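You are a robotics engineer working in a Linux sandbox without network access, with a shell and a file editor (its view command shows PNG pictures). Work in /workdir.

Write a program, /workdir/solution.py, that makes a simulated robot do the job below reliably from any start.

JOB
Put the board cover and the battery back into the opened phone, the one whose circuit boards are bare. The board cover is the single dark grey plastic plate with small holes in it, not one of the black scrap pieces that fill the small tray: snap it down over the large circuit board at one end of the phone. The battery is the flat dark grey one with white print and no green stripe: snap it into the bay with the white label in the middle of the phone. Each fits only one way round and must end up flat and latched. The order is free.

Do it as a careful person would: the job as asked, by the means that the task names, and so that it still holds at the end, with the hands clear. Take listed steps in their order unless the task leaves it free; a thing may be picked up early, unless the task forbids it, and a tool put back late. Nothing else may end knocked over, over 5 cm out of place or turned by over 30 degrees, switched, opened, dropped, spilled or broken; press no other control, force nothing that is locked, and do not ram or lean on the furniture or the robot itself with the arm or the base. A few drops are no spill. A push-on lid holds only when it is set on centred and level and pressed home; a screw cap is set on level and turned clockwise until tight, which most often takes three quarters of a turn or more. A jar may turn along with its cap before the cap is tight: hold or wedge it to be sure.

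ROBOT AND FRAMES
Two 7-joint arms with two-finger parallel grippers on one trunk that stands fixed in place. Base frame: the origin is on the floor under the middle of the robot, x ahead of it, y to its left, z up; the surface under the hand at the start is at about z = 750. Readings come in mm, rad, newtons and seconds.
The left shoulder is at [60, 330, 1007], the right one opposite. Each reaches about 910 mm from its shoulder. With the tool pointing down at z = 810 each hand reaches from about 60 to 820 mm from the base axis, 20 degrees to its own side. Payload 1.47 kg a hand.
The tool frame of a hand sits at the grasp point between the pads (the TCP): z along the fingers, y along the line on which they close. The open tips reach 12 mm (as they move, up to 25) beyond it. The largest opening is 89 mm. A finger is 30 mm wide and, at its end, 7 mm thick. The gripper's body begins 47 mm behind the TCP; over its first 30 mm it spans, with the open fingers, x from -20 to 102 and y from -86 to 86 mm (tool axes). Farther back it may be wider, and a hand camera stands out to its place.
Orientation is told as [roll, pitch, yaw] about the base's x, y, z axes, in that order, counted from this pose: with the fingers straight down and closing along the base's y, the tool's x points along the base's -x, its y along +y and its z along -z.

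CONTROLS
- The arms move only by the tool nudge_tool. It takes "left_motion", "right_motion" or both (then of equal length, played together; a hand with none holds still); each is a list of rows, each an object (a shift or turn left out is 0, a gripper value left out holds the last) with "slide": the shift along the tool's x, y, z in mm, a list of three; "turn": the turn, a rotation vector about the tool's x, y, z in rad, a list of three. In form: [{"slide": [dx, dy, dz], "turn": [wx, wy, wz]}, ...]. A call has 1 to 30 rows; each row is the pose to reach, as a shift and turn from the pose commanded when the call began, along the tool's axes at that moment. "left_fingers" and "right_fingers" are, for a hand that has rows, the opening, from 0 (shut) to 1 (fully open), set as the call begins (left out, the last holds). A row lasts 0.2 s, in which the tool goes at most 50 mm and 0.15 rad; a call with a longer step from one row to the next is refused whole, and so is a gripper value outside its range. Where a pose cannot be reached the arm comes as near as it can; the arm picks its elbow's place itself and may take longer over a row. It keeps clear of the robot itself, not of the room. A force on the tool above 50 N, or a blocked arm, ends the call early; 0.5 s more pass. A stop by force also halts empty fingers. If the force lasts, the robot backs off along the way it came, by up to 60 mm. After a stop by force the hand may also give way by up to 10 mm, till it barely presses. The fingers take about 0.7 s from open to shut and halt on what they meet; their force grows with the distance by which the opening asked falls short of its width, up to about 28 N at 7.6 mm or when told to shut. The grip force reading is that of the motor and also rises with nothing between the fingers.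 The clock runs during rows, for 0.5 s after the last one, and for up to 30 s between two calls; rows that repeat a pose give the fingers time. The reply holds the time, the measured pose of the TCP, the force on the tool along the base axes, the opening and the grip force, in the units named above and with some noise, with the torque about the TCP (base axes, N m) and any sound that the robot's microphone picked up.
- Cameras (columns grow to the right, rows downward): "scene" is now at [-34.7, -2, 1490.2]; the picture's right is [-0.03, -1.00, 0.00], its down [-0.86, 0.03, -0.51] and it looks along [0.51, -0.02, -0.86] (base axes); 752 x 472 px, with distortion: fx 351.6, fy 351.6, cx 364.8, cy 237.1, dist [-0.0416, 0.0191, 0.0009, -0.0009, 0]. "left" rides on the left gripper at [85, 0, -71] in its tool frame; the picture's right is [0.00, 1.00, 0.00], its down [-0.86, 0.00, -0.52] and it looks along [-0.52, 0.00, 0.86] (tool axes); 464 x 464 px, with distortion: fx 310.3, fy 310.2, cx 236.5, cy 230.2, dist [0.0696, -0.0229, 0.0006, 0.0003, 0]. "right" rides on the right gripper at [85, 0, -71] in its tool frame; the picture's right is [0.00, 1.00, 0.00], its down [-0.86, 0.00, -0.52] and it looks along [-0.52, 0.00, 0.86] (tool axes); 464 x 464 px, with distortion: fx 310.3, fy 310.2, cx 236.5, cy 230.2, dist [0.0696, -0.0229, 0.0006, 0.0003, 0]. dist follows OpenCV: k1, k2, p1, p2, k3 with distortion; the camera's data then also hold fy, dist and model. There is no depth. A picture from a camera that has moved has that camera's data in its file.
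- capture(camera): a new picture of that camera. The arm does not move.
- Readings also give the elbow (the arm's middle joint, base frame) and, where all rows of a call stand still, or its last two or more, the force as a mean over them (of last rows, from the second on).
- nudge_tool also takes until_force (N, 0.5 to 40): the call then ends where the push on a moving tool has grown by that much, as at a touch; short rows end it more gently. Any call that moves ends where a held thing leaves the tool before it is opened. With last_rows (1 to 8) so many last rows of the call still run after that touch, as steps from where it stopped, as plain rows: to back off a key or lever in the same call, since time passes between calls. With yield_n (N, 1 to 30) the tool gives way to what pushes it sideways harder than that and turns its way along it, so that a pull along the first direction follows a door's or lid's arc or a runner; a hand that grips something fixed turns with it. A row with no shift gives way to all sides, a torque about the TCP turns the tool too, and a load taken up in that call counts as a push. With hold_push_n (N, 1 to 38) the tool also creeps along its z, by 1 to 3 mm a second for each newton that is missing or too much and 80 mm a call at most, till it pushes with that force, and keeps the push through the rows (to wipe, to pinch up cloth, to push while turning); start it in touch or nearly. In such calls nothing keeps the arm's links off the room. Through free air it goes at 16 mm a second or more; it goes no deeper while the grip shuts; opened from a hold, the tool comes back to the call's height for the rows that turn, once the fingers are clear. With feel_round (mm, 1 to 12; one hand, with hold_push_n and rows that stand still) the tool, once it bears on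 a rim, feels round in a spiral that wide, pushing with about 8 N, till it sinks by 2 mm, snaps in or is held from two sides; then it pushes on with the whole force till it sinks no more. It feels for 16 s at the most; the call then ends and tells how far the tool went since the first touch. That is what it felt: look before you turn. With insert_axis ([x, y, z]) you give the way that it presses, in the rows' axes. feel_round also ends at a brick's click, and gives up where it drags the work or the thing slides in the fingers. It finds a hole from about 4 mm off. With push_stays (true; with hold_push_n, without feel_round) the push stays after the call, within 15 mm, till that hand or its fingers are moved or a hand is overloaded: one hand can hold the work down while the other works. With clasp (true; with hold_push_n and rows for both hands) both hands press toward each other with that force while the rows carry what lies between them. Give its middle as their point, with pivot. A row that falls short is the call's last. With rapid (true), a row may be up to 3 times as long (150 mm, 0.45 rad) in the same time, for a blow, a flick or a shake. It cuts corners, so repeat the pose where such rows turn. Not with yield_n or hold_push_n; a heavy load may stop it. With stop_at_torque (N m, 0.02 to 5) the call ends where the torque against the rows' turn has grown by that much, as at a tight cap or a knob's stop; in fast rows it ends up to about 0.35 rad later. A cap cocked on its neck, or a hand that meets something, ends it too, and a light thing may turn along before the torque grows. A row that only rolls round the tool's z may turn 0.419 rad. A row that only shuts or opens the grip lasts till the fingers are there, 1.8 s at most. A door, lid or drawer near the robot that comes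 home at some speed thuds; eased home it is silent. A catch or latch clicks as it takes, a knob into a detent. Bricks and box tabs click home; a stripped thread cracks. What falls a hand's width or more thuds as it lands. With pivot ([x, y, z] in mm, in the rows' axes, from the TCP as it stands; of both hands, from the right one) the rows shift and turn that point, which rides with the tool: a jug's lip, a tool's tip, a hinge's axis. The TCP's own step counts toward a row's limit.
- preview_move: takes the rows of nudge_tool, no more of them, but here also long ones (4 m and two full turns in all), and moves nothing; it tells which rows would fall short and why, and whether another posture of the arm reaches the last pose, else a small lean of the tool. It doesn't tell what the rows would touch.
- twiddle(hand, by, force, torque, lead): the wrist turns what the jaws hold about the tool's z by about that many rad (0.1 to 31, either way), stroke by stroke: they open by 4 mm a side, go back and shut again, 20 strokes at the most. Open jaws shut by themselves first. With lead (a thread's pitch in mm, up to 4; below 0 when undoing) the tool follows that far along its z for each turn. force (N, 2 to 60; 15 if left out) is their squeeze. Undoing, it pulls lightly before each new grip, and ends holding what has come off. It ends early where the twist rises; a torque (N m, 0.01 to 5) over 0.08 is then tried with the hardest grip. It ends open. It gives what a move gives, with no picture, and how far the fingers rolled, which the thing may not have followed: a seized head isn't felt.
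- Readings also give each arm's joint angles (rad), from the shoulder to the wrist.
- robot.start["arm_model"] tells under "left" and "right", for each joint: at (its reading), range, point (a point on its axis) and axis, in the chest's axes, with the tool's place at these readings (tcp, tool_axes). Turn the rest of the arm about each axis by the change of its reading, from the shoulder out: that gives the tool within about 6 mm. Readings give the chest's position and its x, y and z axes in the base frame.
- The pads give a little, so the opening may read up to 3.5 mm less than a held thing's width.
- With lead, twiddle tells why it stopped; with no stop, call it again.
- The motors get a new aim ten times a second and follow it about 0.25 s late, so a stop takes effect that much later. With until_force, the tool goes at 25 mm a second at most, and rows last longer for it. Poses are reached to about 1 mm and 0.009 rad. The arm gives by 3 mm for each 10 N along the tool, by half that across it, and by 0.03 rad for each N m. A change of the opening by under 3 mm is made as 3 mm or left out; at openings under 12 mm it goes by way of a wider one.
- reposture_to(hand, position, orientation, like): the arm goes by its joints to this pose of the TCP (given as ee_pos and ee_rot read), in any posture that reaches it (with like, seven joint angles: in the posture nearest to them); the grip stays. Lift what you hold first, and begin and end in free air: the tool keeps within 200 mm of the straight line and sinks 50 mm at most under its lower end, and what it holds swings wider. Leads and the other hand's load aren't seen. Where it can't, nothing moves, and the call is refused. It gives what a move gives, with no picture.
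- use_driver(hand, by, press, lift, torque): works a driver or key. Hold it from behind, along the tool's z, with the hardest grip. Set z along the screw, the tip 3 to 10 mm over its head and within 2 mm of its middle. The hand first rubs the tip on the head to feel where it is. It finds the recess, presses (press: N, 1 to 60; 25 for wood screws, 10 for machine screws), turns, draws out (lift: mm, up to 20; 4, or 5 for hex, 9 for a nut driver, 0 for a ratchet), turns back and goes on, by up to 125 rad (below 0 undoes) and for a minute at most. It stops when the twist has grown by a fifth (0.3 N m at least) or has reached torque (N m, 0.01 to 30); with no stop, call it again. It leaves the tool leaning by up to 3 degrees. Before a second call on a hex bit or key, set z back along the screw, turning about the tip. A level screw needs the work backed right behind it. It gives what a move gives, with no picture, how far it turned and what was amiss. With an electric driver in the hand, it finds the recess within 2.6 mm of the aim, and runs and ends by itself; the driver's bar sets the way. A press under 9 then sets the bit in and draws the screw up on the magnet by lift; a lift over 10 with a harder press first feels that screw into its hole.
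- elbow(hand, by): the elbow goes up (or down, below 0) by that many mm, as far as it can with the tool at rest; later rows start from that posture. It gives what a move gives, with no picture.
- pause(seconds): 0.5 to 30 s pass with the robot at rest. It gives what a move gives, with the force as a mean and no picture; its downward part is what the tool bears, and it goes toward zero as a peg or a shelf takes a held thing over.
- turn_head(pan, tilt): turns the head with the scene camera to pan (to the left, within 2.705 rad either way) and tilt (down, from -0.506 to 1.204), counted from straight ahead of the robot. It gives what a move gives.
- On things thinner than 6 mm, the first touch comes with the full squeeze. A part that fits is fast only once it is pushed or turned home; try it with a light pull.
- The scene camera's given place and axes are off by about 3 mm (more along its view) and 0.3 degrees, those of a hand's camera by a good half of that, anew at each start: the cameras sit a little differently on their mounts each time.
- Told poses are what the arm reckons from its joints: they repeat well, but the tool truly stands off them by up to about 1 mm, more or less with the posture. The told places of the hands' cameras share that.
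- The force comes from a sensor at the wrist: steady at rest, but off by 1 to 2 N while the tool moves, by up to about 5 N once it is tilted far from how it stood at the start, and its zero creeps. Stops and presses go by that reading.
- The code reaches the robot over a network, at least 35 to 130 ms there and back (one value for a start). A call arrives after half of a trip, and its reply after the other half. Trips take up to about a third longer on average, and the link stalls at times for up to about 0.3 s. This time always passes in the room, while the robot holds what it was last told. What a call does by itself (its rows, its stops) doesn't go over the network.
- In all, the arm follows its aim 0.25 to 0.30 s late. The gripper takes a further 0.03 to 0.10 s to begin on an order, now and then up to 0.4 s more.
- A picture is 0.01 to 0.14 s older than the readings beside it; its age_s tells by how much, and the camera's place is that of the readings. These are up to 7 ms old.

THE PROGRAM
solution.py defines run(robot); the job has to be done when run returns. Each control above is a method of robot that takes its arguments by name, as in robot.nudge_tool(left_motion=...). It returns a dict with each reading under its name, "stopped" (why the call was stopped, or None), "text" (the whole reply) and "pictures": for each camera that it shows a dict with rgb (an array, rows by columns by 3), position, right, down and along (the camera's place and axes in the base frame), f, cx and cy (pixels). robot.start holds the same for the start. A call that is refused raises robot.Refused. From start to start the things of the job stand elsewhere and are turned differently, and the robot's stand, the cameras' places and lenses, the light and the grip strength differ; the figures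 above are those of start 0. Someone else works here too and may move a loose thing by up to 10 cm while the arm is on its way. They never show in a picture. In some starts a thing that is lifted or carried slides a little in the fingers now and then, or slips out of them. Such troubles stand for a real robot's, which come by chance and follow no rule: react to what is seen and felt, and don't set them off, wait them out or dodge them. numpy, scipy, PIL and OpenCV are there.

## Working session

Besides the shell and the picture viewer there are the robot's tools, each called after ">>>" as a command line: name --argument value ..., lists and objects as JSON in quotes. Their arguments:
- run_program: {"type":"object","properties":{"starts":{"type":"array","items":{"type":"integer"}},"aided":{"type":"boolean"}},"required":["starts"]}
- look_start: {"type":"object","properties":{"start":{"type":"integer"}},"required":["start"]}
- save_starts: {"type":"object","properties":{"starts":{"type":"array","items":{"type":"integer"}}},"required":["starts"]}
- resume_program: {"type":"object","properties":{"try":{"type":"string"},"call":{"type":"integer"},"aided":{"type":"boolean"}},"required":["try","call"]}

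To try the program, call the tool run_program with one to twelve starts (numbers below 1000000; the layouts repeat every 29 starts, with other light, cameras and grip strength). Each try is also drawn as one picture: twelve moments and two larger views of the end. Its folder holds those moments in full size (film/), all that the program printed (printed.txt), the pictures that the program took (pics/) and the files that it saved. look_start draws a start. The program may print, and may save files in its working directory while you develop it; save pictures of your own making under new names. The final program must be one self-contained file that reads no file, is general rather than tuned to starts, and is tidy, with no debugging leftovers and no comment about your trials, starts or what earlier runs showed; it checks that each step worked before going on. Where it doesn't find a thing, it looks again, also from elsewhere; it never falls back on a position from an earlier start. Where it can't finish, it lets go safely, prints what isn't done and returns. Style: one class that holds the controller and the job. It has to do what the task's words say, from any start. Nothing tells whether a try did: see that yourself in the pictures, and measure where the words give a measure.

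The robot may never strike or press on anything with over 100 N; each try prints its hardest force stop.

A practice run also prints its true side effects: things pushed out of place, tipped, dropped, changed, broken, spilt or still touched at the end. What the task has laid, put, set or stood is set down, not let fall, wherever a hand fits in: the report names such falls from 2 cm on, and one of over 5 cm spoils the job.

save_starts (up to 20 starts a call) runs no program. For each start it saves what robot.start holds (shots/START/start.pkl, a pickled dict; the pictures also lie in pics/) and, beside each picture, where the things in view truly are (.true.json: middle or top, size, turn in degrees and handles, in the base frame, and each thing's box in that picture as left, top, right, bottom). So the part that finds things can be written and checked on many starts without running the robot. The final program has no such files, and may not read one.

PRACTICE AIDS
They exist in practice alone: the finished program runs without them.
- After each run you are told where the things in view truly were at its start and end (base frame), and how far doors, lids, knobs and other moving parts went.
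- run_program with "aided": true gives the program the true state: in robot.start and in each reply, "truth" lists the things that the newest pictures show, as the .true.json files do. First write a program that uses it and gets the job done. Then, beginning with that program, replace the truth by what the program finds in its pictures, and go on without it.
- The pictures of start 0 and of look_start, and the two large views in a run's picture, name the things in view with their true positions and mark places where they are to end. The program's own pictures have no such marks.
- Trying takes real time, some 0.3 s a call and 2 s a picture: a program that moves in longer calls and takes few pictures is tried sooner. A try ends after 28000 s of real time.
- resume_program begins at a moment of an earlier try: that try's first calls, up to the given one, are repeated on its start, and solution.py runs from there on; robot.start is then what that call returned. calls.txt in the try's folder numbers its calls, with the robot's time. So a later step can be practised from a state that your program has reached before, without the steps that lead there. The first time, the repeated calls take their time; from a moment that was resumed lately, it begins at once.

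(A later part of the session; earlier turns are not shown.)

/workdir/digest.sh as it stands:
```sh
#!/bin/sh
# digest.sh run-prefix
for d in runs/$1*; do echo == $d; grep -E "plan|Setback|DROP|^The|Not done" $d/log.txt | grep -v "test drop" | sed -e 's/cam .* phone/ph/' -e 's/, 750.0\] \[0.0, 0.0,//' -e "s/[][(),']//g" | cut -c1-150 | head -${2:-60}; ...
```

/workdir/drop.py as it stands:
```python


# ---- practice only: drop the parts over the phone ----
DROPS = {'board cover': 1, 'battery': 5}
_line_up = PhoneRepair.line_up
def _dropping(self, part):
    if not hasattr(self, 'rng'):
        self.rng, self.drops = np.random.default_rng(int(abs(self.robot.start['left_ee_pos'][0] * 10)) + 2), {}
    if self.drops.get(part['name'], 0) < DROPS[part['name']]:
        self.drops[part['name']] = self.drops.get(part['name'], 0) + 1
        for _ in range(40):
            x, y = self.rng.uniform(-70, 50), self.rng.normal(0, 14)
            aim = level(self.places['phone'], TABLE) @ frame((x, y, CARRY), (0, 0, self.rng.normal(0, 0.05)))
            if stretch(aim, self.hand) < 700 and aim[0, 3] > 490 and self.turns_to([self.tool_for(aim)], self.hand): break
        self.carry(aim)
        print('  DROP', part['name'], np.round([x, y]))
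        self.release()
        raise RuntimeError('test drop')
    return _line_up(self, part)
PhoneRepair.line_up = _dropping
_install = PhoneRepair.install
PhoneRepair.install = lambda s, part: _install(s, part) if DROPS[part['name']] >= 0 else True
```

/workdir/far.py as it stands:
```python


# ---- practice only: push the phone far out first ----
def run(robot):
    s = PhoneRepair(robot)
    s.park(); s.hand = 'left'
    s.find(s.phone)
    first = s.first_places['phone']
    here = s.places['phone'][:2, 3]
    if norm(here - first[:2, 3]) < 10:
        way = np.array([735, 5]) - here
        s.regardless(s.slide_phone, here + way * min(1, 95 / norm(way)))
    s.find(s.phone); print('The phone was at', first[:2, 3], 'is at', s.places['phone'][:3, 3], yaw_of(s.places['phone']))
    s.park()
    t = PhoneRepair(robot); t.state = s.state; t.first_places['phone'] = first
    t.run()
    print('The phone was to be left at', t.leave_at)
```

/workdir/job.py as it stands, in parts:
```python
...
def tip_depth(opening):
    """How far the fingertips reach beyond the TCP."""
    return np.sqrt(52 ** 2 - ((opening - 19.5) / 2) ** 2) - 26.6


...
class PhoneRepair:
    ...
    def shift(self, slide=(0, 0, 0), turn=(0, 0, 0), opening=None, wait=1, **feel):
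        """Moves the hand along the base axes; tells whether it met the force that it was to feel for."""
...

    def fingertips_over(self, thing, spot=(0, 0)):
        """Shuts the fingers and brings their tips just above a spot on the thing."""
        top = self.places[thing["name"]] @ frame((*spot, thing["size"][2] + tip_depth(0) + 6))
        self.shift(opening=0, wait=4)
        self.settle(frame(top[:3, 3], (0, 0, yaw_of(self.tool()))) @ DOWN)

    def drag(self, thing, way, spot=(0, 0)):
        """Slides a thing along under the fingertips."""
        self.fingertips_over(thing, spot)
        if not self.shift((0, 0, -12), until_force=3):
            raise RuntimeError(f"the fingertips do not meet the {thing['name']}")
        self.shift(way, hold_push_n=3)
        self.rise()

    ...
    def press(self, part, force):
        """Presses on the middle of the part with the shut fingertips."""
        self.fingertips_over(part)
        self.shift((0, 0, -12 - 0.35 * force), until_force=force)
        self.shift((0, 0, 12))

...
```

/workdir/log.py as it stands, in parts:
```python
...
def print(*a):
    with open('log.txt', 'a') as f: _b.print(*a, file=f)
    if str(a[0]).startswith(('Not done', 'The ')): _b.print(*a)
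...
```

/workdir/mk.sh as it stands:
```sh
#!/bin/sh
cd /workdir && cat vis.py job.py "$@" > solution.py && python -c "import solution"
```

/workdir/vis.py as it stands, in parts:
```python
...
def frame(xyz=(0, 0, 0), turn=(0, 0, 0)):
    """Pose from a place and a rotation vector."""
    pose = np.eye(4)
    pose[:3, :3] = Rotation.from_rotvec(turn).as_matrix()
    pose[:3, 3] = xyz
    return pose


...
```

```bash
cd /workdir && python - <<'E'
import glob, re
n=0; from collections import Counter
c=Counter()
for f in sorted(glob.glob('runs/*/log.txt')):
    L=open(f).read().split('\n')
    for i,l in enumerate(L):
        m=re.match(r'\[\d+\] press (.*) (\d+)$', l)
        if m:
            seg=[]
            for k in L[i+1:]:
                if not k.startswith('    mv'): break
                seg.append(k)
            if len(seg)<3: continue
            p=seg[-2]
            key=(m.group(1), m.group(2), 'touch' in p, 'snap' in p)
            c[key]+=1
            if not key[2] or not key[3]: print(f[5:-8], key, p[4:110])
print(c)
E
```

```text
016_start8 ('board cover', '16', False, True) mv l [709.2, 31.1, 783.4] [-0.007, -0.009, -0.049] Fz 13.6 w 0.0  snap
019_start3 ('board cover', '16', False, True) mv l [653.0, 10.5, 783.0] [0.009, -0.004, -1.527] Fz 14.3 w 0.0  snap
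023_start13 ('board cover', '16', False, True) mv l [694.6, 13.6, 782.7] [0.009, 0.0, -2.262] Fz 12.8 w 0.0  snap
023_start14 ('board cover', '16', False, True) mv l [617.8, 3.0, 783.6] [0.004, -0.002, -1.367] Fz 14.5 w 0.0  snap
023_start14 ('battery', '16', False, True) mv l [680.4, 14.2, 783.1] [-0.003, 0.002, 0.199] Fz 12.0 w 0.0  snap
023_start16 ('board cover', '16', False, True) mv l [654.3, -32.1, 782.8] [0.01, -0.002, -1.904] Fz 14.1 w 0.0  snap
023_start17 ('board cover', '16', False, True) mv l [633.6, -84.0, 783.1] [0.004, 0.005, 3.133] Fz 12.2 w 0.0  snap
023_start17 ('battery', '16', False, True) mv r [633.8, -18.8, 783.0] [-0.008, -0.002, 1.569] Fz 14.6 w 0.0  snap
023_start19 ('board cover', '16', False, True) mv l [619.6, -35.0, 782.9] [-0.003, 0.009, 2.084] Fz 12.5 w 0.0  snap
024_start15 ('board cover', '16', False, True) mv l [608.7, 32.2, 783.3] [-0.005, 0.005, 1.764] Fz 14.8 w 0.0  snap
024_start26 ('board cover', '16', False, True) mv l [645.3, -0.9, 782.1] [-0.005, 0.005, 1.393] Fz 11.1 w 0.0  snap
024_start28 ('board cover', '16', False, True) mv l [619.1, -65.7, 783.0] [0.005, 0.007, -3.121] Fz 12.9 w 0.0  snap
025_start21 ('board cover', '16', False, True) mv l [708.7, 51.6, 783.6] [0.005, -0.003, -1.389] Fz 13.6 w 0.0  snap
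025_start26 ('board cover', '16', False, True) mv l [697.9, 26.6, 782.2] [-0.002, -0.003, 1.356] Fz 12.2 w 0.0  snap
025_start26 ('battery', '16', False, True) mv l [692.1, 16.3, 781.8] [-0.002, 0.004, 2.941] Fz 13.2 w 0.0  snap
027_start21 ('board cover', '16', False, True) mv l [676.2, 19.1, 783.5] [0.003, 0.0, -1.382] Fz 14.3 w 0.0  snap
027_start26 ('board cover', '16', False, True) mv l [676.5, 28.1, 782.0] [-0.005, -0.002, 1.381] Fz 12.2 w 0.0  snap
027_start26 ('battery', '16', False, True) mv l [694.2, 15.3, 781.6] [-0.002, 0.003, 2.953] Fz 13.0 w 0.0  snap
028_start17 ('board cover', '16', False, True) mv l [632.1, -84.1, 783.3] [-0.005, 0.009, 1.566] Fz 12.1 w 0.0  snap
028_start3 ('board cover', '16', False, True) mv l [655.3, 3.2, 782.9] [0.002, 0.002, -3.07] Fz 14.0 w 0.0  snap
032_start13 ('board cover', '16', False, True) mv l [683.2, -3.2, 782.9] [0.009, 0.002, -2.222] Fz 14.6 w 0.0  snap
032_start14 ('board cover', '16', False, True) mv l [685.8, -4.1, 783.6] [-0.003, 0.005, 1.757] Fz 13.2 w 0.0  snap
032_start14 ('battery', '16', False, True) mv l [686.1, 12.3, 783.3] [-0.007, -0.005, 0.171] Fz 13.9 w 0.0  snap
032_start6 ('board cover', '16', False, True) mv l [676.3, 19.4, 783.1] [-0.002, -0.003, 1.575] Fz 13.1 w 0.0  snap
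032_start6 ('battery', '16', False, True) mv l [699.2, 37.2, 782.6] [0.002, 0.0, 3.107] Fz 14.1 w 0.0  snap
032_start8 ('board cover', '16', False, True) mv l [672.9, 16.3, 783.4] [0.004, 0.009, 3.072] Fz 14.2 w 0.0  snap
033_start37 ('board cover', '16', False, True) mv l [707.6, 29.8, 783.1] [-0.002, 0.012, 3.093] Fz 12.5 w 0.0  snap
033_start41 ('board cover', '16', False, True) mv l [696.6, 26.1, 783.7] [-0.005, 0.007, 2.4] Fz 12.5 w 0.0  snap
033_start43 ('board cover', '16', False, True) mv l [616.7, 4.4, 782.8] [-0.004, 0.0, 1.782] Fz 14.8 w 0.0  snap
033_start43 ('battery', '16', False, True) mv l [680.1, 15.4, 782.5] [0.0, -0.002, 0.206] Fz 13.3 w 0.0  snap
033_start45 ('board cover', '16', False, True) mv l [655.3, -33.0, 783.2] [0.009, 0.001, -1.911] Fz 12.4 w 0.0  snap
033_start46 ('board cover', '16', False, False) mv l [647.7, -94.9, 792.4] [0.002, 0.003, 3.13] Fz -0.1 w 0.0  
033_start46 ('board cover', '16', False, False) mv l [650.2, -92.5, 791.2] [0.005, 0.007, 3.128] Fz 0.0 w 0.0  
033_start46 ('board cover', '16', False, False) mv l [649.6, -93.2, 791.7] [0.008, 0.002, 3.129] Fz -0.1 w 0.0  
033_start46 ('board cover', '16', False, False) mv l [649.6, -92.9, 791.5] [0.002, 0.005, 3.129] Fz -0.1 w 0.0  
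033_start46 ('board cover', '16', False, False) mv l [649.6, -92.2, 792.7] [0.01, -0.002, 3.128] Fz 0.0 w 0.0  
033_start46 ('board cover', '16', False, False) mv l [649.6, -92.9, 792.1] [0.005, 0.003, 3.128] Fz 0.0 w 0.0  
033_start48 ('board cover', '16', False, True) mv l [621.6, -40.6, 783.3] [-0.003, 0.009, 2.114] Fz 13.7 w 0.0  snap
033_start48 ('battery', '16', False, True) mv r [674.3, -6.6, 782.7] [0.0, 0.004, -2.592] Fz 14.8 w 0.0  snap
037_start12 ('board cover', '16', False, True) mv l [696.3, 26.1, 783.8] [0.002, 0.012, 2.397] Fz 12.9 w 0.0  snap
037_start2 ('battery', '16', False, True) mv l [632.8, -8.6, 782.3] [0.009, 0.0, -1.501] Fz 11.9 w 0.0  snap
037_start22 ('board cover', '16', False, True) mv l [605.7, 16.2, 782.4] [0.007, 0.0, -1.417] Fz 13.8 w 0.0  snap
037_start22 ('battery', '16', False, True) mv l [546.1, 7.7, 781.9] [0.002, 0.003, -2.983] Fz 14.2 w 0.0  snap
037_start25 ('battery', '16', False, True) mv l [551.3, -16.8, 782.1] [-0.005, 0.002, 0.045] Fz 14.3 w 0.0  snap
037_start46 ('board cover', '16', False, True) mv l [631.4, -81.2, 782.5] [0.009, 0.009, 3.14] Fz 12.7 w 0.0  snap
037_start46 ('battery', '16', False, True) mv r [634.0, -20.0, 782.6] [-0.007, 0.0, 1.564] Fz 14.7 w 0.0  snap
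037_start6 ('board cover', '16', False, True) mv l [613.8, 50.8, 783.4] [-0.002, 0.002, 1.588] Fz 14.2 w 0.0  snap
037_start6 ('battery', '16', False, True) mv l [674.3, 51.7, 783.1] [-0.004, -0.004, 0.007] Fz 13.6 w 0.0  snap
038_start12 ('board cover', '16', False, True) mv l [698.0, 28.4, 783.6] [-0.002, 0.012, 2.356] Fz 13.4 w 0.0  snap
038_start13 ('board cover', '16', False, True) mv l [682.4, -1.3, 782.8] [0.01, 0.002, -2.201] Fz 12.4 w 0.0  snap
038_start42 ('board cover', '16', False, True) mv l [687.7, 0.4, 783.1] [0.01, 0.005, -2.188] Fz 12.2 w 0.0  snap
038_start6 ('board cover', '16', False, True) mv l [694.2, 4.4, 783.4] [-0.007, -0.001, 1.564] Fz 12.2 w 0.0  snap
038_start6 ('battery', '16', False, True) mv l [698.3, 25.6, 782.9] [0.005, 0.003, 3.124] Fz 13.3 w 0.0  snap
Counter({('battery', '16', True, True): 42, ('board cover', '16', False, True): 33, ('board cover', '16', True, True): 25, ('battery', '16', False, True): 14, ('board cover', '16', False, False): 6})
```

```bash
cd /workdir && python - <<'E'
s = open('job.py').read()
def rep(a, b):
    global s
    assert s.count(a) == 1, a
    s = s.replace(a, b)
rep('''    def fingertips_over(self, thing, spot=(0, 0)):
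        """Shuts the fingers and brings their tips just above a spot on the thing."""
        top = self.places[thing["name"]] @ frame((*spot, thing["size"][2] + tip_depth(0) + 6))
''', '''    def fingertips_over(self, thing, height, spot=(0, 0)):
        """Shuts the fingers and brings their tips to a height above a spot on the thing."""
        top = self.places[thing["name"]] @ frame((*spot, thing["size"][2] + tip_depth(0) + height))
''')
rep('''        self.fingertips_over(thing, spot)
        if not self.shift((0, 0, -12), until_force=3):
''', '''        self.fingertips_over(thing, 13, spot)
        if not self.shift((0, 0, -20), until_force=3):
''')
rep('''        self.fingertips_over(part)
        self.shift((0, 0, -12 - 0.35 * force), until_force=force)
''', '''        self.fingertips_over(part, 6)
        self.shift((0, 0, -7 - force), until_force=force)
''')
open('job.py', 'w').write(s)
E
./mk.sh log.py far.py
```

```text
(no output)
```

>>> run_program --starts '[6,14,8]'

```text
start 6: the program ran to its end; ended at 270 s after 197 calls; force stops 0; side effects: none; picture: runs/039_start6/film.png
truly, at the start (base frame, mm): opened phone middle [656.0, 54.0, 753.0], turned 0.0 degrees; curved tweezers middle [721.0, -180.0, 758.0], turned 138.0 degrees; curved tweezers leg middle [731.0, -179.0, 756.0], turned to -0.0 degrees (shut 0.0, open 6.0); charger switch middle [725.0, -349.0, 770.0], slid to 0.0 (shut 0.0, open 14.0); metal spudger middle [731.0, -130.0, 754.0], turned -158.0 degrees; blue double brush middle [738.0, -103.0, 759.0], turned -63.0 degrees; old phone battery middle [590.0, -50.0, 753.0], turned 90.0 degrees; battery charger middle [764.0, -384.0, 758.0], turned -90.0 degrees; black board cover middle [590.0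, 150.0, 752.0], turned 90.0 degrees; green toothbrush middle [873.0, -254.0, 758.0], turned -13.0 degrees; new phone battery middle [600.0, -500.0, 753.0], turned -78.0 degrees; small speckled brush middle [886.0, -211.0, 753.0], turned 2.0 degrees; long maroon brush middle [881.0, -226.0, 755.0], turned 0.0 degrees; red screwdriver middle [906.0, -195.0, 757.0], turned 8.0 degrees; precision screwdriver middle [794.0, -43.0, 757.0], turned -144.0 degrees; broad tweezers leg middle [887.0, -182.0, 756.0], turned to -0.0 degrees (shut 0.0, open 4.0)
truly, at the end (base frame, mm): opened phone middle [691.0, 30.0, 753.0], turned -1.0 degrees; new phone battery middle [600.0, -500.0, 753.0], turned -78.0 degrees; charger switch middle [725.0, -349.0, 770.0], slid to 0.0 (shut 0.0, open 14.0); battery charger middle [764.0, -384.0, 758.0], turned -90.0 degrees; steel parts dish middle [610.0, -620.0, 771.0], turned -90.0 degrees; curved tweezers middle [721.0, -180.0, 758.0], turned 138.0 degrees; curved tweezers leg middle [730.0, -179.0, 756.0], turned to -0.0 degrees (shut 0.0, open 6.0); speaker module middle [850.0, 380.0, 752.0], turned -90.0 degrees; metal spudger middle [731.0, -130.0, 754.0], turned -158.0 degrees; black desk bin middle [883.0, 552.0, 810.0], turned -90.0 degrees; blue double brush middle [738.0, -103.0, 759.0], turned -63.0 degrees; green toothbrush middle [873.0, -254.0, 758.0], turned -13.0 degrees
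truly, parts that move: curved tweezers leg turns from 0 (shut) to 6 (open) degrees: -0 at the start, -0 to -0 on the way, -0 at the end; charger switch slides from 0 (shut) to 14 (open) mm: 0 at the start, 0 to 0 on the way, 0 at the end; broad tweezers leg turns from 0 (shut) to 4 (open) degrees: -0 at the start, -0 to -0 on the way, -0 at the end; screwdriver swivel turns from 0 (shut) to 360 (open) degrees: 0 at the start, -0.1 to 0 on the way, -0.1 at the end; long volume key slides from 0 (shut) to 1 (open) mm: -0 at the start, -0 to -0 on the way, -0 at the end; phone power key slides from 0 (shut) to 1 (open) mm: -0 at the start, -0 to -0 on the way, -0 at the end; straight tweezers leg turns from 0 (shut) to 8 (open) degrees: -0 at the start, -0 to -0 on the way, -0 at the end
The phone was at [655.43845326  51.61953891] is at [735.33284588   4.53527906 750.        ] -0.011115399319540344
The board cover is latched in the phone.
The battery is latched in the phone.
The phone was to be left at [692.50585536  30.51331895]

start 14: the program ran to its end; ended at 399 s after 346 calls; force stops 0; side effects: none; picture: runs/039_start14/film.png
truly, at the start (base frame, mm): opened phone middle [662.0, 14.0, 753.0], turned 12.0 degrees; black board cover middle [540.0, 100.0, 752.0], turned 90.0 degrees; white back cover middle [768.0, 96.0, 754.0], turned 136.0 degrees; speaker module middle [800.0, 330.0, 752.0], turned -90.0 degrees; old phone battery middle [540.0, -100.0, 753.0], turned 90.0 degrees; blue wiping cloth middle [876.0, 34.0, 770.0], its own corners [[853.0, 100.0, 751.0], [816.0, 3.0, 751.0], [905.0, -33.0, 782.0], [939.0, 63.0, 782.0]], 94% lying open; metal spudger middle [681.0, -180.0, 754.0], turned -158.0 degrees; curved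 tweezers middle [671.0, -230.0, 758.0], turned 138.0 degrees; curved tweezers leg middle [680.0, -229.0, 756.0], turned to -0.0 degrees (shut 0.0, open 6.0); blue double brush middle [688.0, -153.0, 759.0], turned -63.0 degrees; screwdriver swivel middle [800.0, -52.0, 758.0], turned to 0.0 degrees (shut 0.0, open 360.0); black desk bin middle [833.0, 502.0, 810.0], turned -90.0 degrees; precision screwdriver middle [744.0, -93.0, 757.0], turned -144.0 degrees; bottle cap middle [889.0, -75.0, 901.0], turned -90.0 degrees; alcohol bottle middle [889.0, -75.0, 850.0], turned -90.0 degrees; black plastic pin middle [833.0, -75.0, 751.0], turned -4.0 degrees
truly, at the end (base frame, mm): opened phone middle [687.0, 8.0, 753.0], turned 10.0 degrees; charger switch middle [675.0, -399.0, 770.0], slid to 0.0 (shut 0.0, open 14.0); new phone battery middle [550.0, -550.0, 753.0], turned -78.0 degrees; battery charger middle [714.0, -434.0, 758.0], turned -90.0 degrees; curved tweezers middle [671.0, -230.0, 758.0], turned 138.0 degrees; curved tweezers leg middle [680.0, -229.0, 756.0], turned to -0.0 degrees (shut 0.0, open 6.0); metal spudger middle [681.0, -180.0, 754.0], turned -158.0 degrees; speaker module middle [800.0, 330.0, 752.0], turned -90.0 degrees; steel parts dish middle [560.0, -670.0, 771.0], turned -90.0 degrees; black desk bin middle [833.0, 502.0, 810.0], turned -90.0 degrees; blue double brush middle [688.0, -153.0, 759.0], turned -63.0 degrees; green toothbrush middle [823.0, -304.0, 758.0], turned -13.0 degrees; long maroon brush middle [830.0, -276.0, 755.0], turned 0.0 degrees; small speckled brush middle [836.0, -261.0, 753.0], turned 2.0 degrees; red screwdriver middle [856.0, -245.0, 757.0], turned 8.0 degrees; broad tweezers leg middle [837.0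, -232.0, 756.0], turned to -0.0 degrees (shut 0.0, open 4.0)
truly, parts that move: curved tweezers leg turns from 0 (shut) to 6 (open) degrees: -0 at the start, -0 to -0 on the way, -0 at the end; screwdriver swivel turns from 0 (shut) to 360 (open) degrees: 0 at the start, 0 to 0 on the way, 0 at the end; phone power key slides from 0 (shut) to 1 (open) mm: -0 at the start, -0 to -0 on the way, -0 at the end; long volume key slides from 0 (shut) to 1 (open) mm: -0 at the start, -0 to -0 on the way, -0 at the end; straight tweezers leg turns from 0 (shut) to 8 (open) degrees: -0 at the start, -0 to -0 on the way, -0 at the end; broad tweezers leg turns from 0 (shut) to 4 (open) degrees: -0 at the start, -0 to -0 on the way, -0 at the end; charger switch slides from 0 (shut) to 14 (open) mm: 0 at the start, 0 to 0 on the way, 0 at the end
The phone was at [662.29781029  12.57857466] is at [732.73792332   2.99527908 750.        ] 0.1747493784890821
The board cover is latched in the phone.
The battery is latched in the phone.
The phone was to be left at [693.382672     8.44765394]

start 8: the program ran to its end; ended at 178 s after 134 calls; force stops 0; side effects: none; picture: runs/039_start8/film.png
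truly, at the start (base frame, mm): opened phone middle [659.0, 33.0, 753.0], turned 177.0 degrees; black board cover middle [590.0, 100.0, 752.0], turned 90.0 degrees; old phone battery middle [590.0, -100.0, 753.0], turned 90.0 degrees; metal spudger middle [731.0, -180.0, 754.0], turned -158.0 degrees; curved tweezers middle [721.0, -230.0, 758.0], turned 138.0 degrees; curved tweezers leg middle [730.0, -229.0, 756.0], turned to -0.0 degrees (shut 0.0, open 6.0); blue double brush middle [738.0, -153.0, 759.0], turned -63.0 degrees
truly, at the end (base frame, mm): opened phone middle [627.0, -7.0, 753.0], turned 168.0 degrees; charger switch middle [725.0, -399.0, 770.0], slid to 0.0 (shut 0.0, open 14.0); new phone battery middle [600.0, -550.0, 753.0], turned -78.0 degrees; battery charger middle [764.0, -434.0, 758.0], turned -90.0 degrees; curved tweezers middle [721.0, -230.0, 758.0], turned 138.0 degrees; curved tweezers leg middle [730.0, -229.0, 756.0], turned to -0.0 degrees (shut 0.0, open 6.0); steel parts dish middle [610.0, -670.0, 771.0], turned -90.0 degrees; metal spudger middle [731.0, -180.0, 754.0], turned -158.0 degrees; blue double brush middle [738.0, -153.0, 759.0], turned -63.0 degrees; speaker module middle [850.0, 330.0, 752.0], turned -90.0 degrees; black desk bin middle [883.0, 502.0, 810.0], turned -90.0 degrees; green toothbrush middle [873.0, -304.0, 758.0], turned -13.0 degrees; long maroon brush middle [880.0, -276.0, 755.0], turned 0.0 degrees; small speckled brush middle [886.0, -261.0, 753.0], turned 2.0 degrees
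truly, parts that move: curved tweezers leg turns from 0 (shut) to 6 (open) degrees: -0 at the start, -0 to -0 on the way, -0 at the end; screwdriver swivel turns from 0 (shut) to 360 (open) degrees: 0 at the start, 0 to 0 on the way, 0 at the end; phone power key slides from 0 (shut) to 1 (open) mm: -0 at the start, -0 to -0 on the way, -0 at the end; long volume key slides from 0 (shut) to 1 (open) mm: -0 at the start, -0 to -0 on the way, -0 at the end; straight tweezers leg turns from 0 (shut) to 8 (open) degrees: -0 at the start, -0 to -0 on the way, -0 at the end; broad tweezers leg turns from 0 (shut) to 4 (open) degrees: -0 at the start, -0 to -0 on the way, -0 at the end; charger switch slides from 0 (shut) to 14 (open) mm: 0 at the start, 0 to 0 on the way, 0 at the end
The phone was at [660.82464578  34.54121236] is at [625.91054329  -2.70641018 750.        ] 2.921630404002163
The board cover is latched in the phone.
The battery is latched in the phone.
The phone was to be left at None
```

```bash
cd /workdir && ./digest.sh 039 40; grep -h -A7 "press " runs/039_start*/log.txt | grep -E "press|touch|snap" | cut -c1-120; sed -n '/^The battery/,$p' runs/039_start14/log.txt | grep -vE "^      fit|picture" | cut -c1-150
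```

```text
== runs/039_start14
The phone was at 662.29781029  12.57857466 is at 732.73792332   2.99527908 750.         0.1747493784890821
  plan left 1 0 tips -inf offset -124.77 128.07 -5.05 0.0 0.0 80.01 ph 732.73 3.0 9.99
Setback: the board cover slipped out of the fingers
  plan left 1 0 tips -inf offset -122.59 130.71 -5.05 0.0 0.0 55.04 ph 730.18 4.15 10.07
Setback: the board cover slipped out of the fingers
  plan left 1 0 tips -inf offset -78.34 84.12 -5.05 0.0 0.0 1.31 ph 730.96 4.2 10.06
Setback: the board cover slipped out of the fingers
  plan left 1 0 tips -inf offset -79.92 84.08 -5.05 0.0 0.0 1.07 ph 731.04 4.33 10.1
The board cover is latched in the phone.
  plan left 0 0 tips -inf offset -157.43 -86.96 -3.2 0.0 0.0 80.63 ph 668.78 8.26 9.36
The battery is latched in the phone.
The phone was to be left at 693.382672     8.44765394
== runs/039_start6
The phone was at 655.43845326  51.61953891 is at 735.33284588   4.53527906 750.         -0.011115399319540344
  plan left 1 0 tips -inf offset -100.3 141.38 -5.05 0.0 0.0 90.34 ph 735.56 4.81 -0.62
The board cover is latched in the phone.
  plan left 2 0 tips -inf offset -100.63 -83.31 -3.2 0.0 0.0 91.31 ph 678.9 30.18 -1.5
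The battery is latched in the phone.
The phone was to be left at 692.50585536  30.51331895
== runs/039_start8
The phone was at 660.82464578  34.54121236 is at 625.91054329  -2.70641018 750.         2.921630404002163
  plan left 1 0 tips -inf offset 100.76 -93.71 -5.05 0.0 0.0 -77.35 ph 626.29 -2.66 167.44
The board cover is latched in the phone.
  plan left 0 0 tips -inf offset -4.59 96.94 -3.2 0.0 0.0 -77.24 ph 624.17 -8.08 167.36
The battery is latched in the phone.
The phone was to be left at None
[215] press board cover 16
    mv l [684.4, -5.0, 783.9] [-0.003, 0.005, 1.74] Fz 1.1 w 0.0 touch 16 snap
[324] press battery 16
    mv l [683.8, 9.2, 783.3] [0.005, 0.002, 0.159] Fz 0.9 w 0.0 touch 16 snap
[116] press board cover 16
    mv l [690.9, 5.7, 783.7] [-0.012, 0.007, 1.567] Fz 1.5 w 0.0 touch 16 snap
[229] press battery 16
    mv l [695.2, 29.5, 783.0] [-0.004, -0.001, 3.122] Fz 0.0 w 0.0 touch 16 snap
[89] press board cover 16
    mv l [669.3, -18.2, 783.6] [0.009, 0.005, -1.789] Fz 0.9 w 0.0 touch 16 snap
[160] press battery 16
    mv l [610.0, -3.6, 783.1] [-0.004, 0.005, 2.932] Fz 1.0 w 0.0 touch 16 snap
The battery is latched in the phone.
[335] slide_phone
[335] find phone
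[335] confirm phone
    mv l [682.8, 9.6, 814.6] [0.004, 0.002, 0.157] Fz -0.2 w 88.8  
    mv l [671.0, 7.7, 815.5] [0.004, 0.002, 0.157] Fz -0.2 w 88.8  
    mv l [668.3, 25.0, 815.0] [0.004, 0.002, 0.157] Fz -0.2 w 88.8  
    mv l [668.3, 24.9, 814.9] [0.004, 0.002, 0.157] Fz -0.2 w 0.0  
    mv l [667.4, 24.7, 791.8] [0.004, 0.002, 0.157] Fz -0.2 w 0.0  
    mv l [669.0, 24.6, 792.8] [0.004, 0.002, 0.157] Fz -0.4 w 0.0  
    mv l [667.6, 24.7, 792.7] [0.004, 0.002, 0.157] Fz -0.3 w 0.0  
    mv l [668.1, 24.2, 783.5] [0.004, 0.002, 0.157] Fz 0.1 w 0.0 touch 3 
    mv l [692.7, 26.4, 783.3] [0.004, 0.0, 0.157] Fz 3.6 w 0.0  
    mv l [692.5, 26.6, 814.8] [0.004, 0.002, 0.157] Fz -0.3 w 0.0  
[357] find phone
[357] confirm phone
    mv l [684.3, 12.9, 814.5] [0.005, 0.002, 0.161] Fz -0.1 w 88.8  
    mv l [677.8, 24.9, 814.5] [0.003, 0.002, 0.161] Fz -0.3 w 88.8  
    mv l [677.9, 25.2, 815.7] [0.003, 0.002, 0.161] Fz -0.3 w 0.0  
    mv l [678.5, 25.9, 792.0] [0.003, 0.002, 0.162] Fz -0.2 w 0.0  
    mv l [678.5, 25.1, 783.2] [0.004, 0.002, 0.16] Fz 0.1 w 0.0 touch 3 
    mv l [691.3, 26.1, 783.4] [0.004, 0.002, 0.16] Fz 0.3 w 0.0  
    mv l [691.5, 26.8, 815.0] [0.004, 0.002, 0.162] Fz -0.2 w 0.0  
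[373] find phone
[373] confirm phone
    mv l [684.6, 13.0, 814.7] [0.006, 0.0, 0.162] Fz 0.0 w 88.8  
    mv l [684.3, 24.8, 815.3] [0.006, 0.0, 0.162] Fz 0.0 w 88.8  
    mv l [684.3, 24.8, 815.2] [0.006, 0.0, 0.162] Fz 0.0 w 0.0  
    mv l [683.7, 24.5, 792.4] [-0.005, 0.002, 0.163] Fz -0.3 w 0.0  
    mv l [684.7, 25.5, 792.2] [-0.005, 0.002, 0.163] Fz -0.3 w 0.0  
    mv l [684.4, 25.8, 783.3] [-0.003, 0.002, 0.163] Fz 0.0 w 0.0 touch 3 
    mv l [691.5, 26.6, 783.2] [-0.003, 0.002, 0.163] Fz 2.7 w 0.0  
    mv l [691.4, 26.5, 813.9] [-0.005, 0.002, 0.163] Fz -0.2 w 0.0  
[389] find phone
[389] confirm phone
    mv l [684.2, 13.7, 814.4] [-0.005, 0.0, 0.163] Fz -0.1 w 88.8  
[390] park
    mv l [684.2, 13.5, 900.8] [-0.005, 0.0, 0.163] Fz -0.1 w 88.8  
    mv l [551.4, 400.6, 1020.6] [-0.003, 0.005, 0.16] Fz -0.3 w 88.8  
The phone was to be left at [693.382672     8.44765394]
```

```bash
cd /workdir && ./mk.sh log.py drop.py
```

```text
(no output)
```

>>> run_program --starts '[3,17,19]'

```text
start 3: the program ran to its end; ended at 393 s after 305 calls; force stops 0; side effects: none; picture: runs/040_start3/film.png
truly, at the start (base frame, mm): opened phone middle [651.0, 53.0, 753.0], turned 94.0 degrees; black board cover middle [540.0, 100.0, 752.0], turned 90.0 degrees; old phone battery middle [540.0, -100.0, 753.0], turned 90.0 degrees; metal spudger middle [681.0, -180.0, 754.0], turned -158.0 degrees; blue double brush middle [688.0, -153.0, 759.0], turned -63.0 degrees; curved tweezers middle [671.0, -230.0, 758.0], turned 138.0 degrees; curved tweezers leg middle [680.0, -229.0, 756.0], turned to -0.0 degrees (shut 0.0, open 6.0); precision screwdriver middle [744.0, -93.0, 757.0], turned -144.0 degrees; white back cover middle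 [768.0, 96.0, 754.0], turned 136.0 degrees; charger switch middle [675.0, -399.0, 770.0], slid to 0.0 (shut 0.0, open 14.0)
truly, at the end (base frame, mm): opened phone middle [646.0, 108.0, 753.0], turned 96.0 degrees; charger switch middle [675.0, -399.0, 770.0], slid to 0.0 (shut 0.0, open 14.0); new phone battery middle [550.0, -550.0, 753.0], turned -78.0 degrees; battery charger middle [714.0, -434.0, 758.0], turned -90.0 degrees; curved tweezers middle [671.0, -230.0, 758.0], turned 138.0 degrees; curved tweezers leg middle [680.0, -229.0, 756.0], turned to -0.0 degrees (shut 0.0, open 6.0); metal spudger middle [681.0, -180.0, 754.0], turned -158.0 degrees; steel parts dish middle [560.0, -670.0, 771.0], turned -90.0 degrees; speaker module middle [800.0, 330.0, 752.0], turned -90.0 degrees; black desk bin middle [833.0, 502.0, 810.0], turned -90.0 degrees; blue double brush middle [688.0, -153.0, 759.0], turned -63.0 degrees; green toothbrush middle [823.0, -304.0, 758.0], turned -13.0 degrees; old phone battery middle [644.0, 122.0, 756.0], turned 96.0 degrees; long maroon brush middle [830.0, -276.0, 755.0], turned 0.0 degrees; small speckled brush middle [836.0, -261.0, 753.0], turned 2.0 degrees; red screwdriver middle [856.0, -245.0, 757.0], turned 8.0 degrees
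truly, parts that move: curved tweezers leg turns from 0 (shut) to 6 (open) degrees: -0 at the start, -0 to -0 on the way, -0 at the end; charger switch slides from 0 (shut) to 14 (open) mm: 0 at the start, 0 to 0 on the way, 0 at the end; broad tweezers leg turns from 0 (shut) to 4 (open) degrees: -0 at the start, -0 to -0 on the way, -0 at the end; screwdriver swivel turns from 0 (shut) to 360 (open) degrees: 0 at the start, 0 to 0 on the way, 0 at the end; long volume key slides from 0 (shut) to 1 (open) mm: -0 at the start, -0 to -0 on the way, -0 at the end; phone power key slides from 0 (shut) to 1 (open) mm: -0 at the start, -0 to -0 on the way, -0 at the end; straight tweezers leg turns from 0 (shut) to 8 (open) degrees: -0 at the start, -0 to -0 on the way, -0 at the end
The board cover is latched in the phone.
The battery is latched in the phone.

start 17: the program ran to its end; ended at 357 s after 297 calls; force stops 0; side effects: none; picture: runs/040_start17/film.png
truly, at the start (base frame, mm): opened phone middle [631.0, -35.0, 753.0], turned 90.0 degrees; old phone battery middle [540.0, -150.0, 753.0], turned 90.0 degrees; black board cover middle [540.0, 50.0, 752.0], turned 90.0 degrees; metal spudger middle [681.0, -230.0, 754.0], turned -158.0 degrees; curved tweezers middle [671.0, -280.0, 758.0], turned 138.0 degrees; blue double brush middle [688.0, -203.0, 759.0], turned -63.0 degrees; curved tweezers leg middle [680.0, -279.0, 756.0], turned to -0.0 degrees (shut 0.0, open 6.0); white back cover middle [768.0, 46.0, 754.0], turned 136.0 degrees; speaker module middle [800.0, 280.0, 752.0], turned -90.0 degrees; precision screwdriver middle [744.0, -143.0, 757.0], turned -144.0 degrees; charger switch middle [675.0, -449.0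, 770.0], slid to 0.0 (shut 0.0, open 14.0); screwdriver swivel middle [800.0, -102.0, 758.0], turned to 0.0 degrees (shut 0.0, open 360.0); flat wooden brush middle [811.0, -216.0, 754.0], turned -7.0 degrees; big yellow screwdriver middle [870.0, -197.0, 758.0], turned -6.0 degrees; battery charger middle [714.0, -484.0, 758.0], turned -90.0 degrees
truly, at the end (base frame, mm): opened phone middle [635.0, -34.0, 753.0], turned 90.0 degrees; charger switch middle [675.0, -449.0, 770.0], slid to 0.0 (shut 0.0, open 14.0); curved tweezers middle [671.0, -280.0, 758.0], turned 138.0 degrees; curved tweezers leg middle [680.0, -279.0, 756.0], turned to -0.0 degrees (shut 0.0, open 6.0); battery charger middle [714.0, -484.0, 758.0], turned -90.0 degrees; new phone battery middle [550.0, -600.0, 753.0], turned -78.0 degrees; metal spudger middle [681.0, -230.0, 754.0], turned -158.0 degrees; blue double brush middle [688.0, -203.0, 759.0], turned -63.0 degrees; black desk bin middle [833.0, 452.0, 810.0], turned -90.0 degrees; green toothbrush middle [823.0, -354.0, 758.0], turned -13.0 degrees; speaker module middle [800.0, 280.0, 752.0], turned -90.0 degrees; long maroon brush middle [830.0, -326.0, 755.0], turned 0.0 degrees; small speckled brush middle [836.0, -311.0, 753.0], turned 2.0 degrees; red screwdriver middle [856.0, -295.0, 757.0], turned 8.0 degrees; broad tweezers leg middle [837.0, -282.0, 756.0], turned to -0.0 degrees (shut 0.0, open 4.0); broad tweezers middle [832.0, -284.0, 752.0], turned -159.0 degrees
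truly, parts that move: curved tweezers leg turns from 0 (shut) to 6 (open) degrees: -0 at the start, -0 to -0 on the way, -0 at the end; charger switch slides from 0 (shut) to 14 (open) mm: 0 at the start, 0 to 0 on the way, 0 at the end; screwdriver swivel turns from 0 (shut) to 360 (open) degrees: 0 at the start, 0 to 0 on the way, 0 at the end; broad tweezers leg turns from 0 (shut) to 4 (open) degrees: -0 at the start, -0 to -0 on the way, -0 at the end; phone power key slides from 0 (shut) to 1 (open) mm: -0 at the start, -0 to -0 on the way, -0 at the end; long volume key slides from 0 (shut) to 1 (open) mm: -0 at the start, -0 to -0 on the way, -0 at the end; straight tweezers leg turns from 0 (shut) to 8 (open) degrees: -0 at the start, -0 to -0 on the way, -0 at the end
The board cover is latched in the phone.
The battery is latched in the phone.

start 19: the program ran to its end; ended at 415 s after 389 calls; force stops 0; side effects: none; picture: runs/040_start19/film.png
truly, at the start (base frame, mm): opened phone middle [659.0, -15.0, 753.0], turned 31.0 degrees; black board cover middle [540.0, 50.0, 752.0], turned 90.0 degrees; old phone battery middle [540.0, -150.0, 753.0], turned 90.0 degrees; curved tweezers middle [671.0, -280.0, 758.0], turned 138.0 degrees; curved tweezers leg middle [680.0, -279.0, 756.0], turned to -0.0 degrees (shut 0.0, open 6.0); metal spudger middle [681.0, -230.0, 754.0], turned -158.0 degrees; blue double brush middle [688.0, -203.0, 759.0], turned -63.0 degrees; white back cover middle [768.0, 46.0, 754.0], turned 136.0 degrees; speaker module middle [800.0, 280.0, 752.0], turned -90.0 degrees; battery charger middle [714.0, -484.0, 758.0], turned -90.0 degrees; new phone battery middle [550.0, -600.0, 753.0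], turned -78.0 degrees; precision screwdriver middle [744.0, -143.0, 757.0], turned -144.0 degrees; flat wooden brush middle [811.0, -216.0, 754.0], turned -7.0 degrees; green toothbrush middle [823.0, -354.0, 758.0], turned -13.0 degrees; small speckled brush middle [836.0, -311.0, 753.0], turned 2.0 degrees; long maroon brush middle [830.0, -326.0, 755.0], turned 0.0 degrees
truly, at the end (base frame, mm): opened phone middle [667.0, -78.0, 753.0], turned 32.0 degrees; charger switch middle [675.0, -449.0, 770.0], slid to 0.0 (shut 0.0, open 14.0); curved tweezers middle [671.0, -280.0, 758.0], turned 138.0 degrees; curved tweezers leg middle [680.0, -280.0, 756.0], turned to -0.0 degrees (shut 0.0, open 6.0); battery charger middle [714.0, -484.0, 758.0], turned -90.0 degrees; new phone battery middle [550.0, -600.0, 753.0], turned -78.0 degrees; metal spudger middle [681.0, -230.0, 754.0], turned -158.0 degrees; blue double brush middle [688.0, -203.0, 759.0], turned -63.0 degrees; black desk bin middle [833.0, 452.0, 810.0], turned -90.0 degrees; green toothbrush middle [823.0, -354.0, 758.0], turned -13.0 degrees; speaker module middle [800.0, 280.0, 752.0], turned -90.0 degrees; long maroon brush middle [830.0, -326.0, 755.0], turned 0.0 degrees; small speckled brush middle [836.0, -311.0, 753.0], turned 2.0 degrees; red screwdriver middle [856.0, -295.0, 757.0], turned 8.0 degrees; black board cover middle [627.0, -102.0, 757.0], turned 32.0 degrees; broad tweezers leg middle [837.0, -282.0, 756.0], turned to -0.0 degrees (shut 0.0, open 4.0)
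truly, parts that move: curved tweezers leg turns from 0 (shut) to 6 (open) degrees: -0 at the start, -0 to -0 on the way, -0 at the end; broad tweezers leg turns from 0 (shut) to 4 (open) degrees: -0 at the start, -0 to -0 on the way, -0 at the end; screwdriver swivel turns from 0 (shut) to 360 (open) degrees: 0 at the start, 0 to 0 on the way, 0 at the end; phone power key slides from 0 (shut) to 1 (open) mm: -0 at the start, -0 to -0 on the way, -0 at the end; straight tweezers leg turns from 0 (shut) to 8 (open) degrees: -0 at the start, -0 to -0 on the way, -0 at the end; long volume key slides from 0 (shut) to 1 (open) mm: -0 at the start, -0 to -0 on the way, -0 at the end; charger switch slides from 0 (shut) to 14 (open) mm: 0 at the start, 0 to 0 on the way, 0 at the end
The board cover is latched in the phone.
The battery is latched in the phone.
```

```bash
cd /workdir && ./digest.sh 040 40; grep -c make_room runs/040*/log.txt; ./mk.sh && cp solution.py final_v2.py && awk 'length>120' solution.py; python -m pyflakes solution.py 2>&1 | head; wc -l solution.py; grep -nE "open\(|dbg|truth|import |log" solution.py
```

```text
== runs/040_start17
  plan left 1 0 tips -inf offset 131.64 91.09 -5.05 0.0 0.0 0.11 ph 630.21 -32.92 89.9
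  DROP board cover  33. -21.
  plan left 0 0 tips -0.3 offset 83.6 -19.92 0.29 0.72 1.46 4.41 ph 632.31 -35.5 89.93
The board cover is latched in the phone.
  plan right 2 0 tips -inf offset -127.22 91.18 -3.2 0.0 0.0 -0.0 ph 632.23 -36.82 89.92
Setback: the battery slipped out of the fingers
  plan right 0 0 tips -3.1 offset -90.86 47.58 2.57 -10.7 -0.34 -0.3 ph 633.0 -37.33 89.69
  DROP battery -58.  16.
  plan right 0 0 tips -0.3 offset -75.56 16.95 5.16 -1.42 -1.22 4.47 ph 631.64 -33.99 89.85
  DROP battery 46. -2.
  plan right 0 0 tips 0.3 offset 32.47 -0.3 2.2 1.05 -0.06 3.23 ph 631.34 -34.24 89.61
  DROP battery 30. -8.
  plan right 0 0 tips -1.0 offset 15.66 -5.99 2.21 1.06 -0.25 -4.59 ph 631.52 -34.25 89.62
  DROP battery  11. -10.
  plan right 2 0 tips -1.5 offset -2.67 -8.55 3.05 -0.08 2.67 1.16 ph 631.17 -33.92 89.67
The battery is latched in the phone.
== runs/040_start19
  plan left 1 0 tips -inf offset 11.35 169.19 -5.05 0.0 0.0 57.63 ph 663.27 -74.17 32.53
  DROP board cover -40.  14.
  plan left 2 0 tips 0.1 offset 9.27 10.52 0.11 -2.08 1.44 -0.21 ph 659.51 -71.86 32.58
The board cover is latched in the phone.
  plan right 2 0 tips -inf offset -157.36 8.24 -3.2 0.0 0.0 57.22 ph 664.01 -79.16 32.62
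Setback: the battery slipped out of the fingers
  plan right 2 0 tips -inf offset -157.49 4.41 -3.2 0.0 0.0 38.35 ph 665.16 -76.24 32.27
  DROP battery -13.  -5.
  plan right 2 0 tips 0.4 offset -27.85 -4.64 4.42 -0.82 4.43 -3.64 ph 665.88 -76.21 32.26
Setback: the battery slipped out of the fingers
  plan right 2 0 tips -1.0 offset -16.57 5.55 3.57 -0.31 3.12 -4.67 ph 665.7 -76.87 32.32
  DROP battery 19. -1.
  plan right 2 -10 tips 0.7 offset 5.14 -1.36 2.63 -1.96 -2.49 0.93 ph 665.87 -76.75 32.28
  DROP battery -41. -11.
  plan right 2 0 tips 0.0 offset -54.73 -11.21 5.36 0.33 0.62 0.65 ph 665.57 -76.99 32.27
Setback: the battery slipped out of the fingers
  plan right 2 0 tips -1.0 offset -16.0 -2.17 3.87 -0.26 3.11 1.18 ph 665.72 -76.88 32.27
Setback: the battery slipped out of the fingers
  plan right 2 0 tips 2.2 offset 0.11 6.91 0.97 1.83 -0.1 -0.62 ph 665.46 -76.8 32.26
Setback: the battery slipped out of the fingers
  plan right 2 0 tips 1.0 offset -0.24 7.91 0.8 1.46 -0.1 -0.34 ph 664.97 -77.35 31.97
The battery is latched in the phone.
== runs/040_start3
  plan left 1 0 tips -inf offset 49.58 104.51 -5.05 0.0 0.0 -6.37 ph 644.74 107.4 96.21
  DROP board cover -26.  18.
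  plan left 1 -30 tips -0.1 offset 20.48 17.57 -0.13 -1.76 2.38 -0.5 ph 644.28 108.2 96.26
Setback: the board cover did not go into its guide
  plan left 3 0 tips -inf offset 44.81 103.99 -5.05 0.0 0.0 -5.86 ph 643.91 110.15 95.99
The board cover is latched in the phone.
  plan left 0 0 tips -inf offset -211.18 125.96 -3.2 0.0 0.0 -5.97 ph 645.47 109.18 95.87
Setback: the battery slipped out of the fingers
  plan left 0 0 tips -inf offset -137.0 87.83 -3.2 0.0 0.0 9.85 ph 645.15 109.17 95.88
  DROP battery -19.   2.
  plan left 0 0 tips 0.5 offset -32.23 1.3 4.2 -0.12 6.82 -1.47 ph 645.26 109.22 95.85
  DROP battery 36.  4.
  plan left 0 0 tips -1.1 offset 19.63 0.39 3.09 0.02 -0.36 2.31 ph 643.65 109.19 96.12
Setback: the battery slipped out of the fingers
  plan left 0 0 tips -2.5 offset -14.21 -11.87 3.58 -0.18 3.32 -4.78 ph 643.57 109.12 96.15
Setback: the battery slipped out of the fingers
  plan left 2 0 tips 0.4 offset -32.09 -0.7 4.57 -0.55 4.79 -2.29 ph 643.39 108.87 96.14
The battery is latched in the phone.
runs/040_start17/log.txt:0
runs/040_start19/log.txt:1
runs/040_start3/log.txt:0
python3.13: No module named pyflakes
897 solution.py
6:from itertools import product
8:import cv2
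9:import numpy as np
10:from numpy.linalg import inv, norm
11:from scipy.ndimage import gaussian_filter1d, map_coordinates
12:from scipy.spatial.transform import Rotation
175:    above = np.log(cv2.remap(cv2.GaussianBlur(light(picture), (0, 0), 0.6), pixels, None, cv2.INTER_LINEAR) + 0.01)
```

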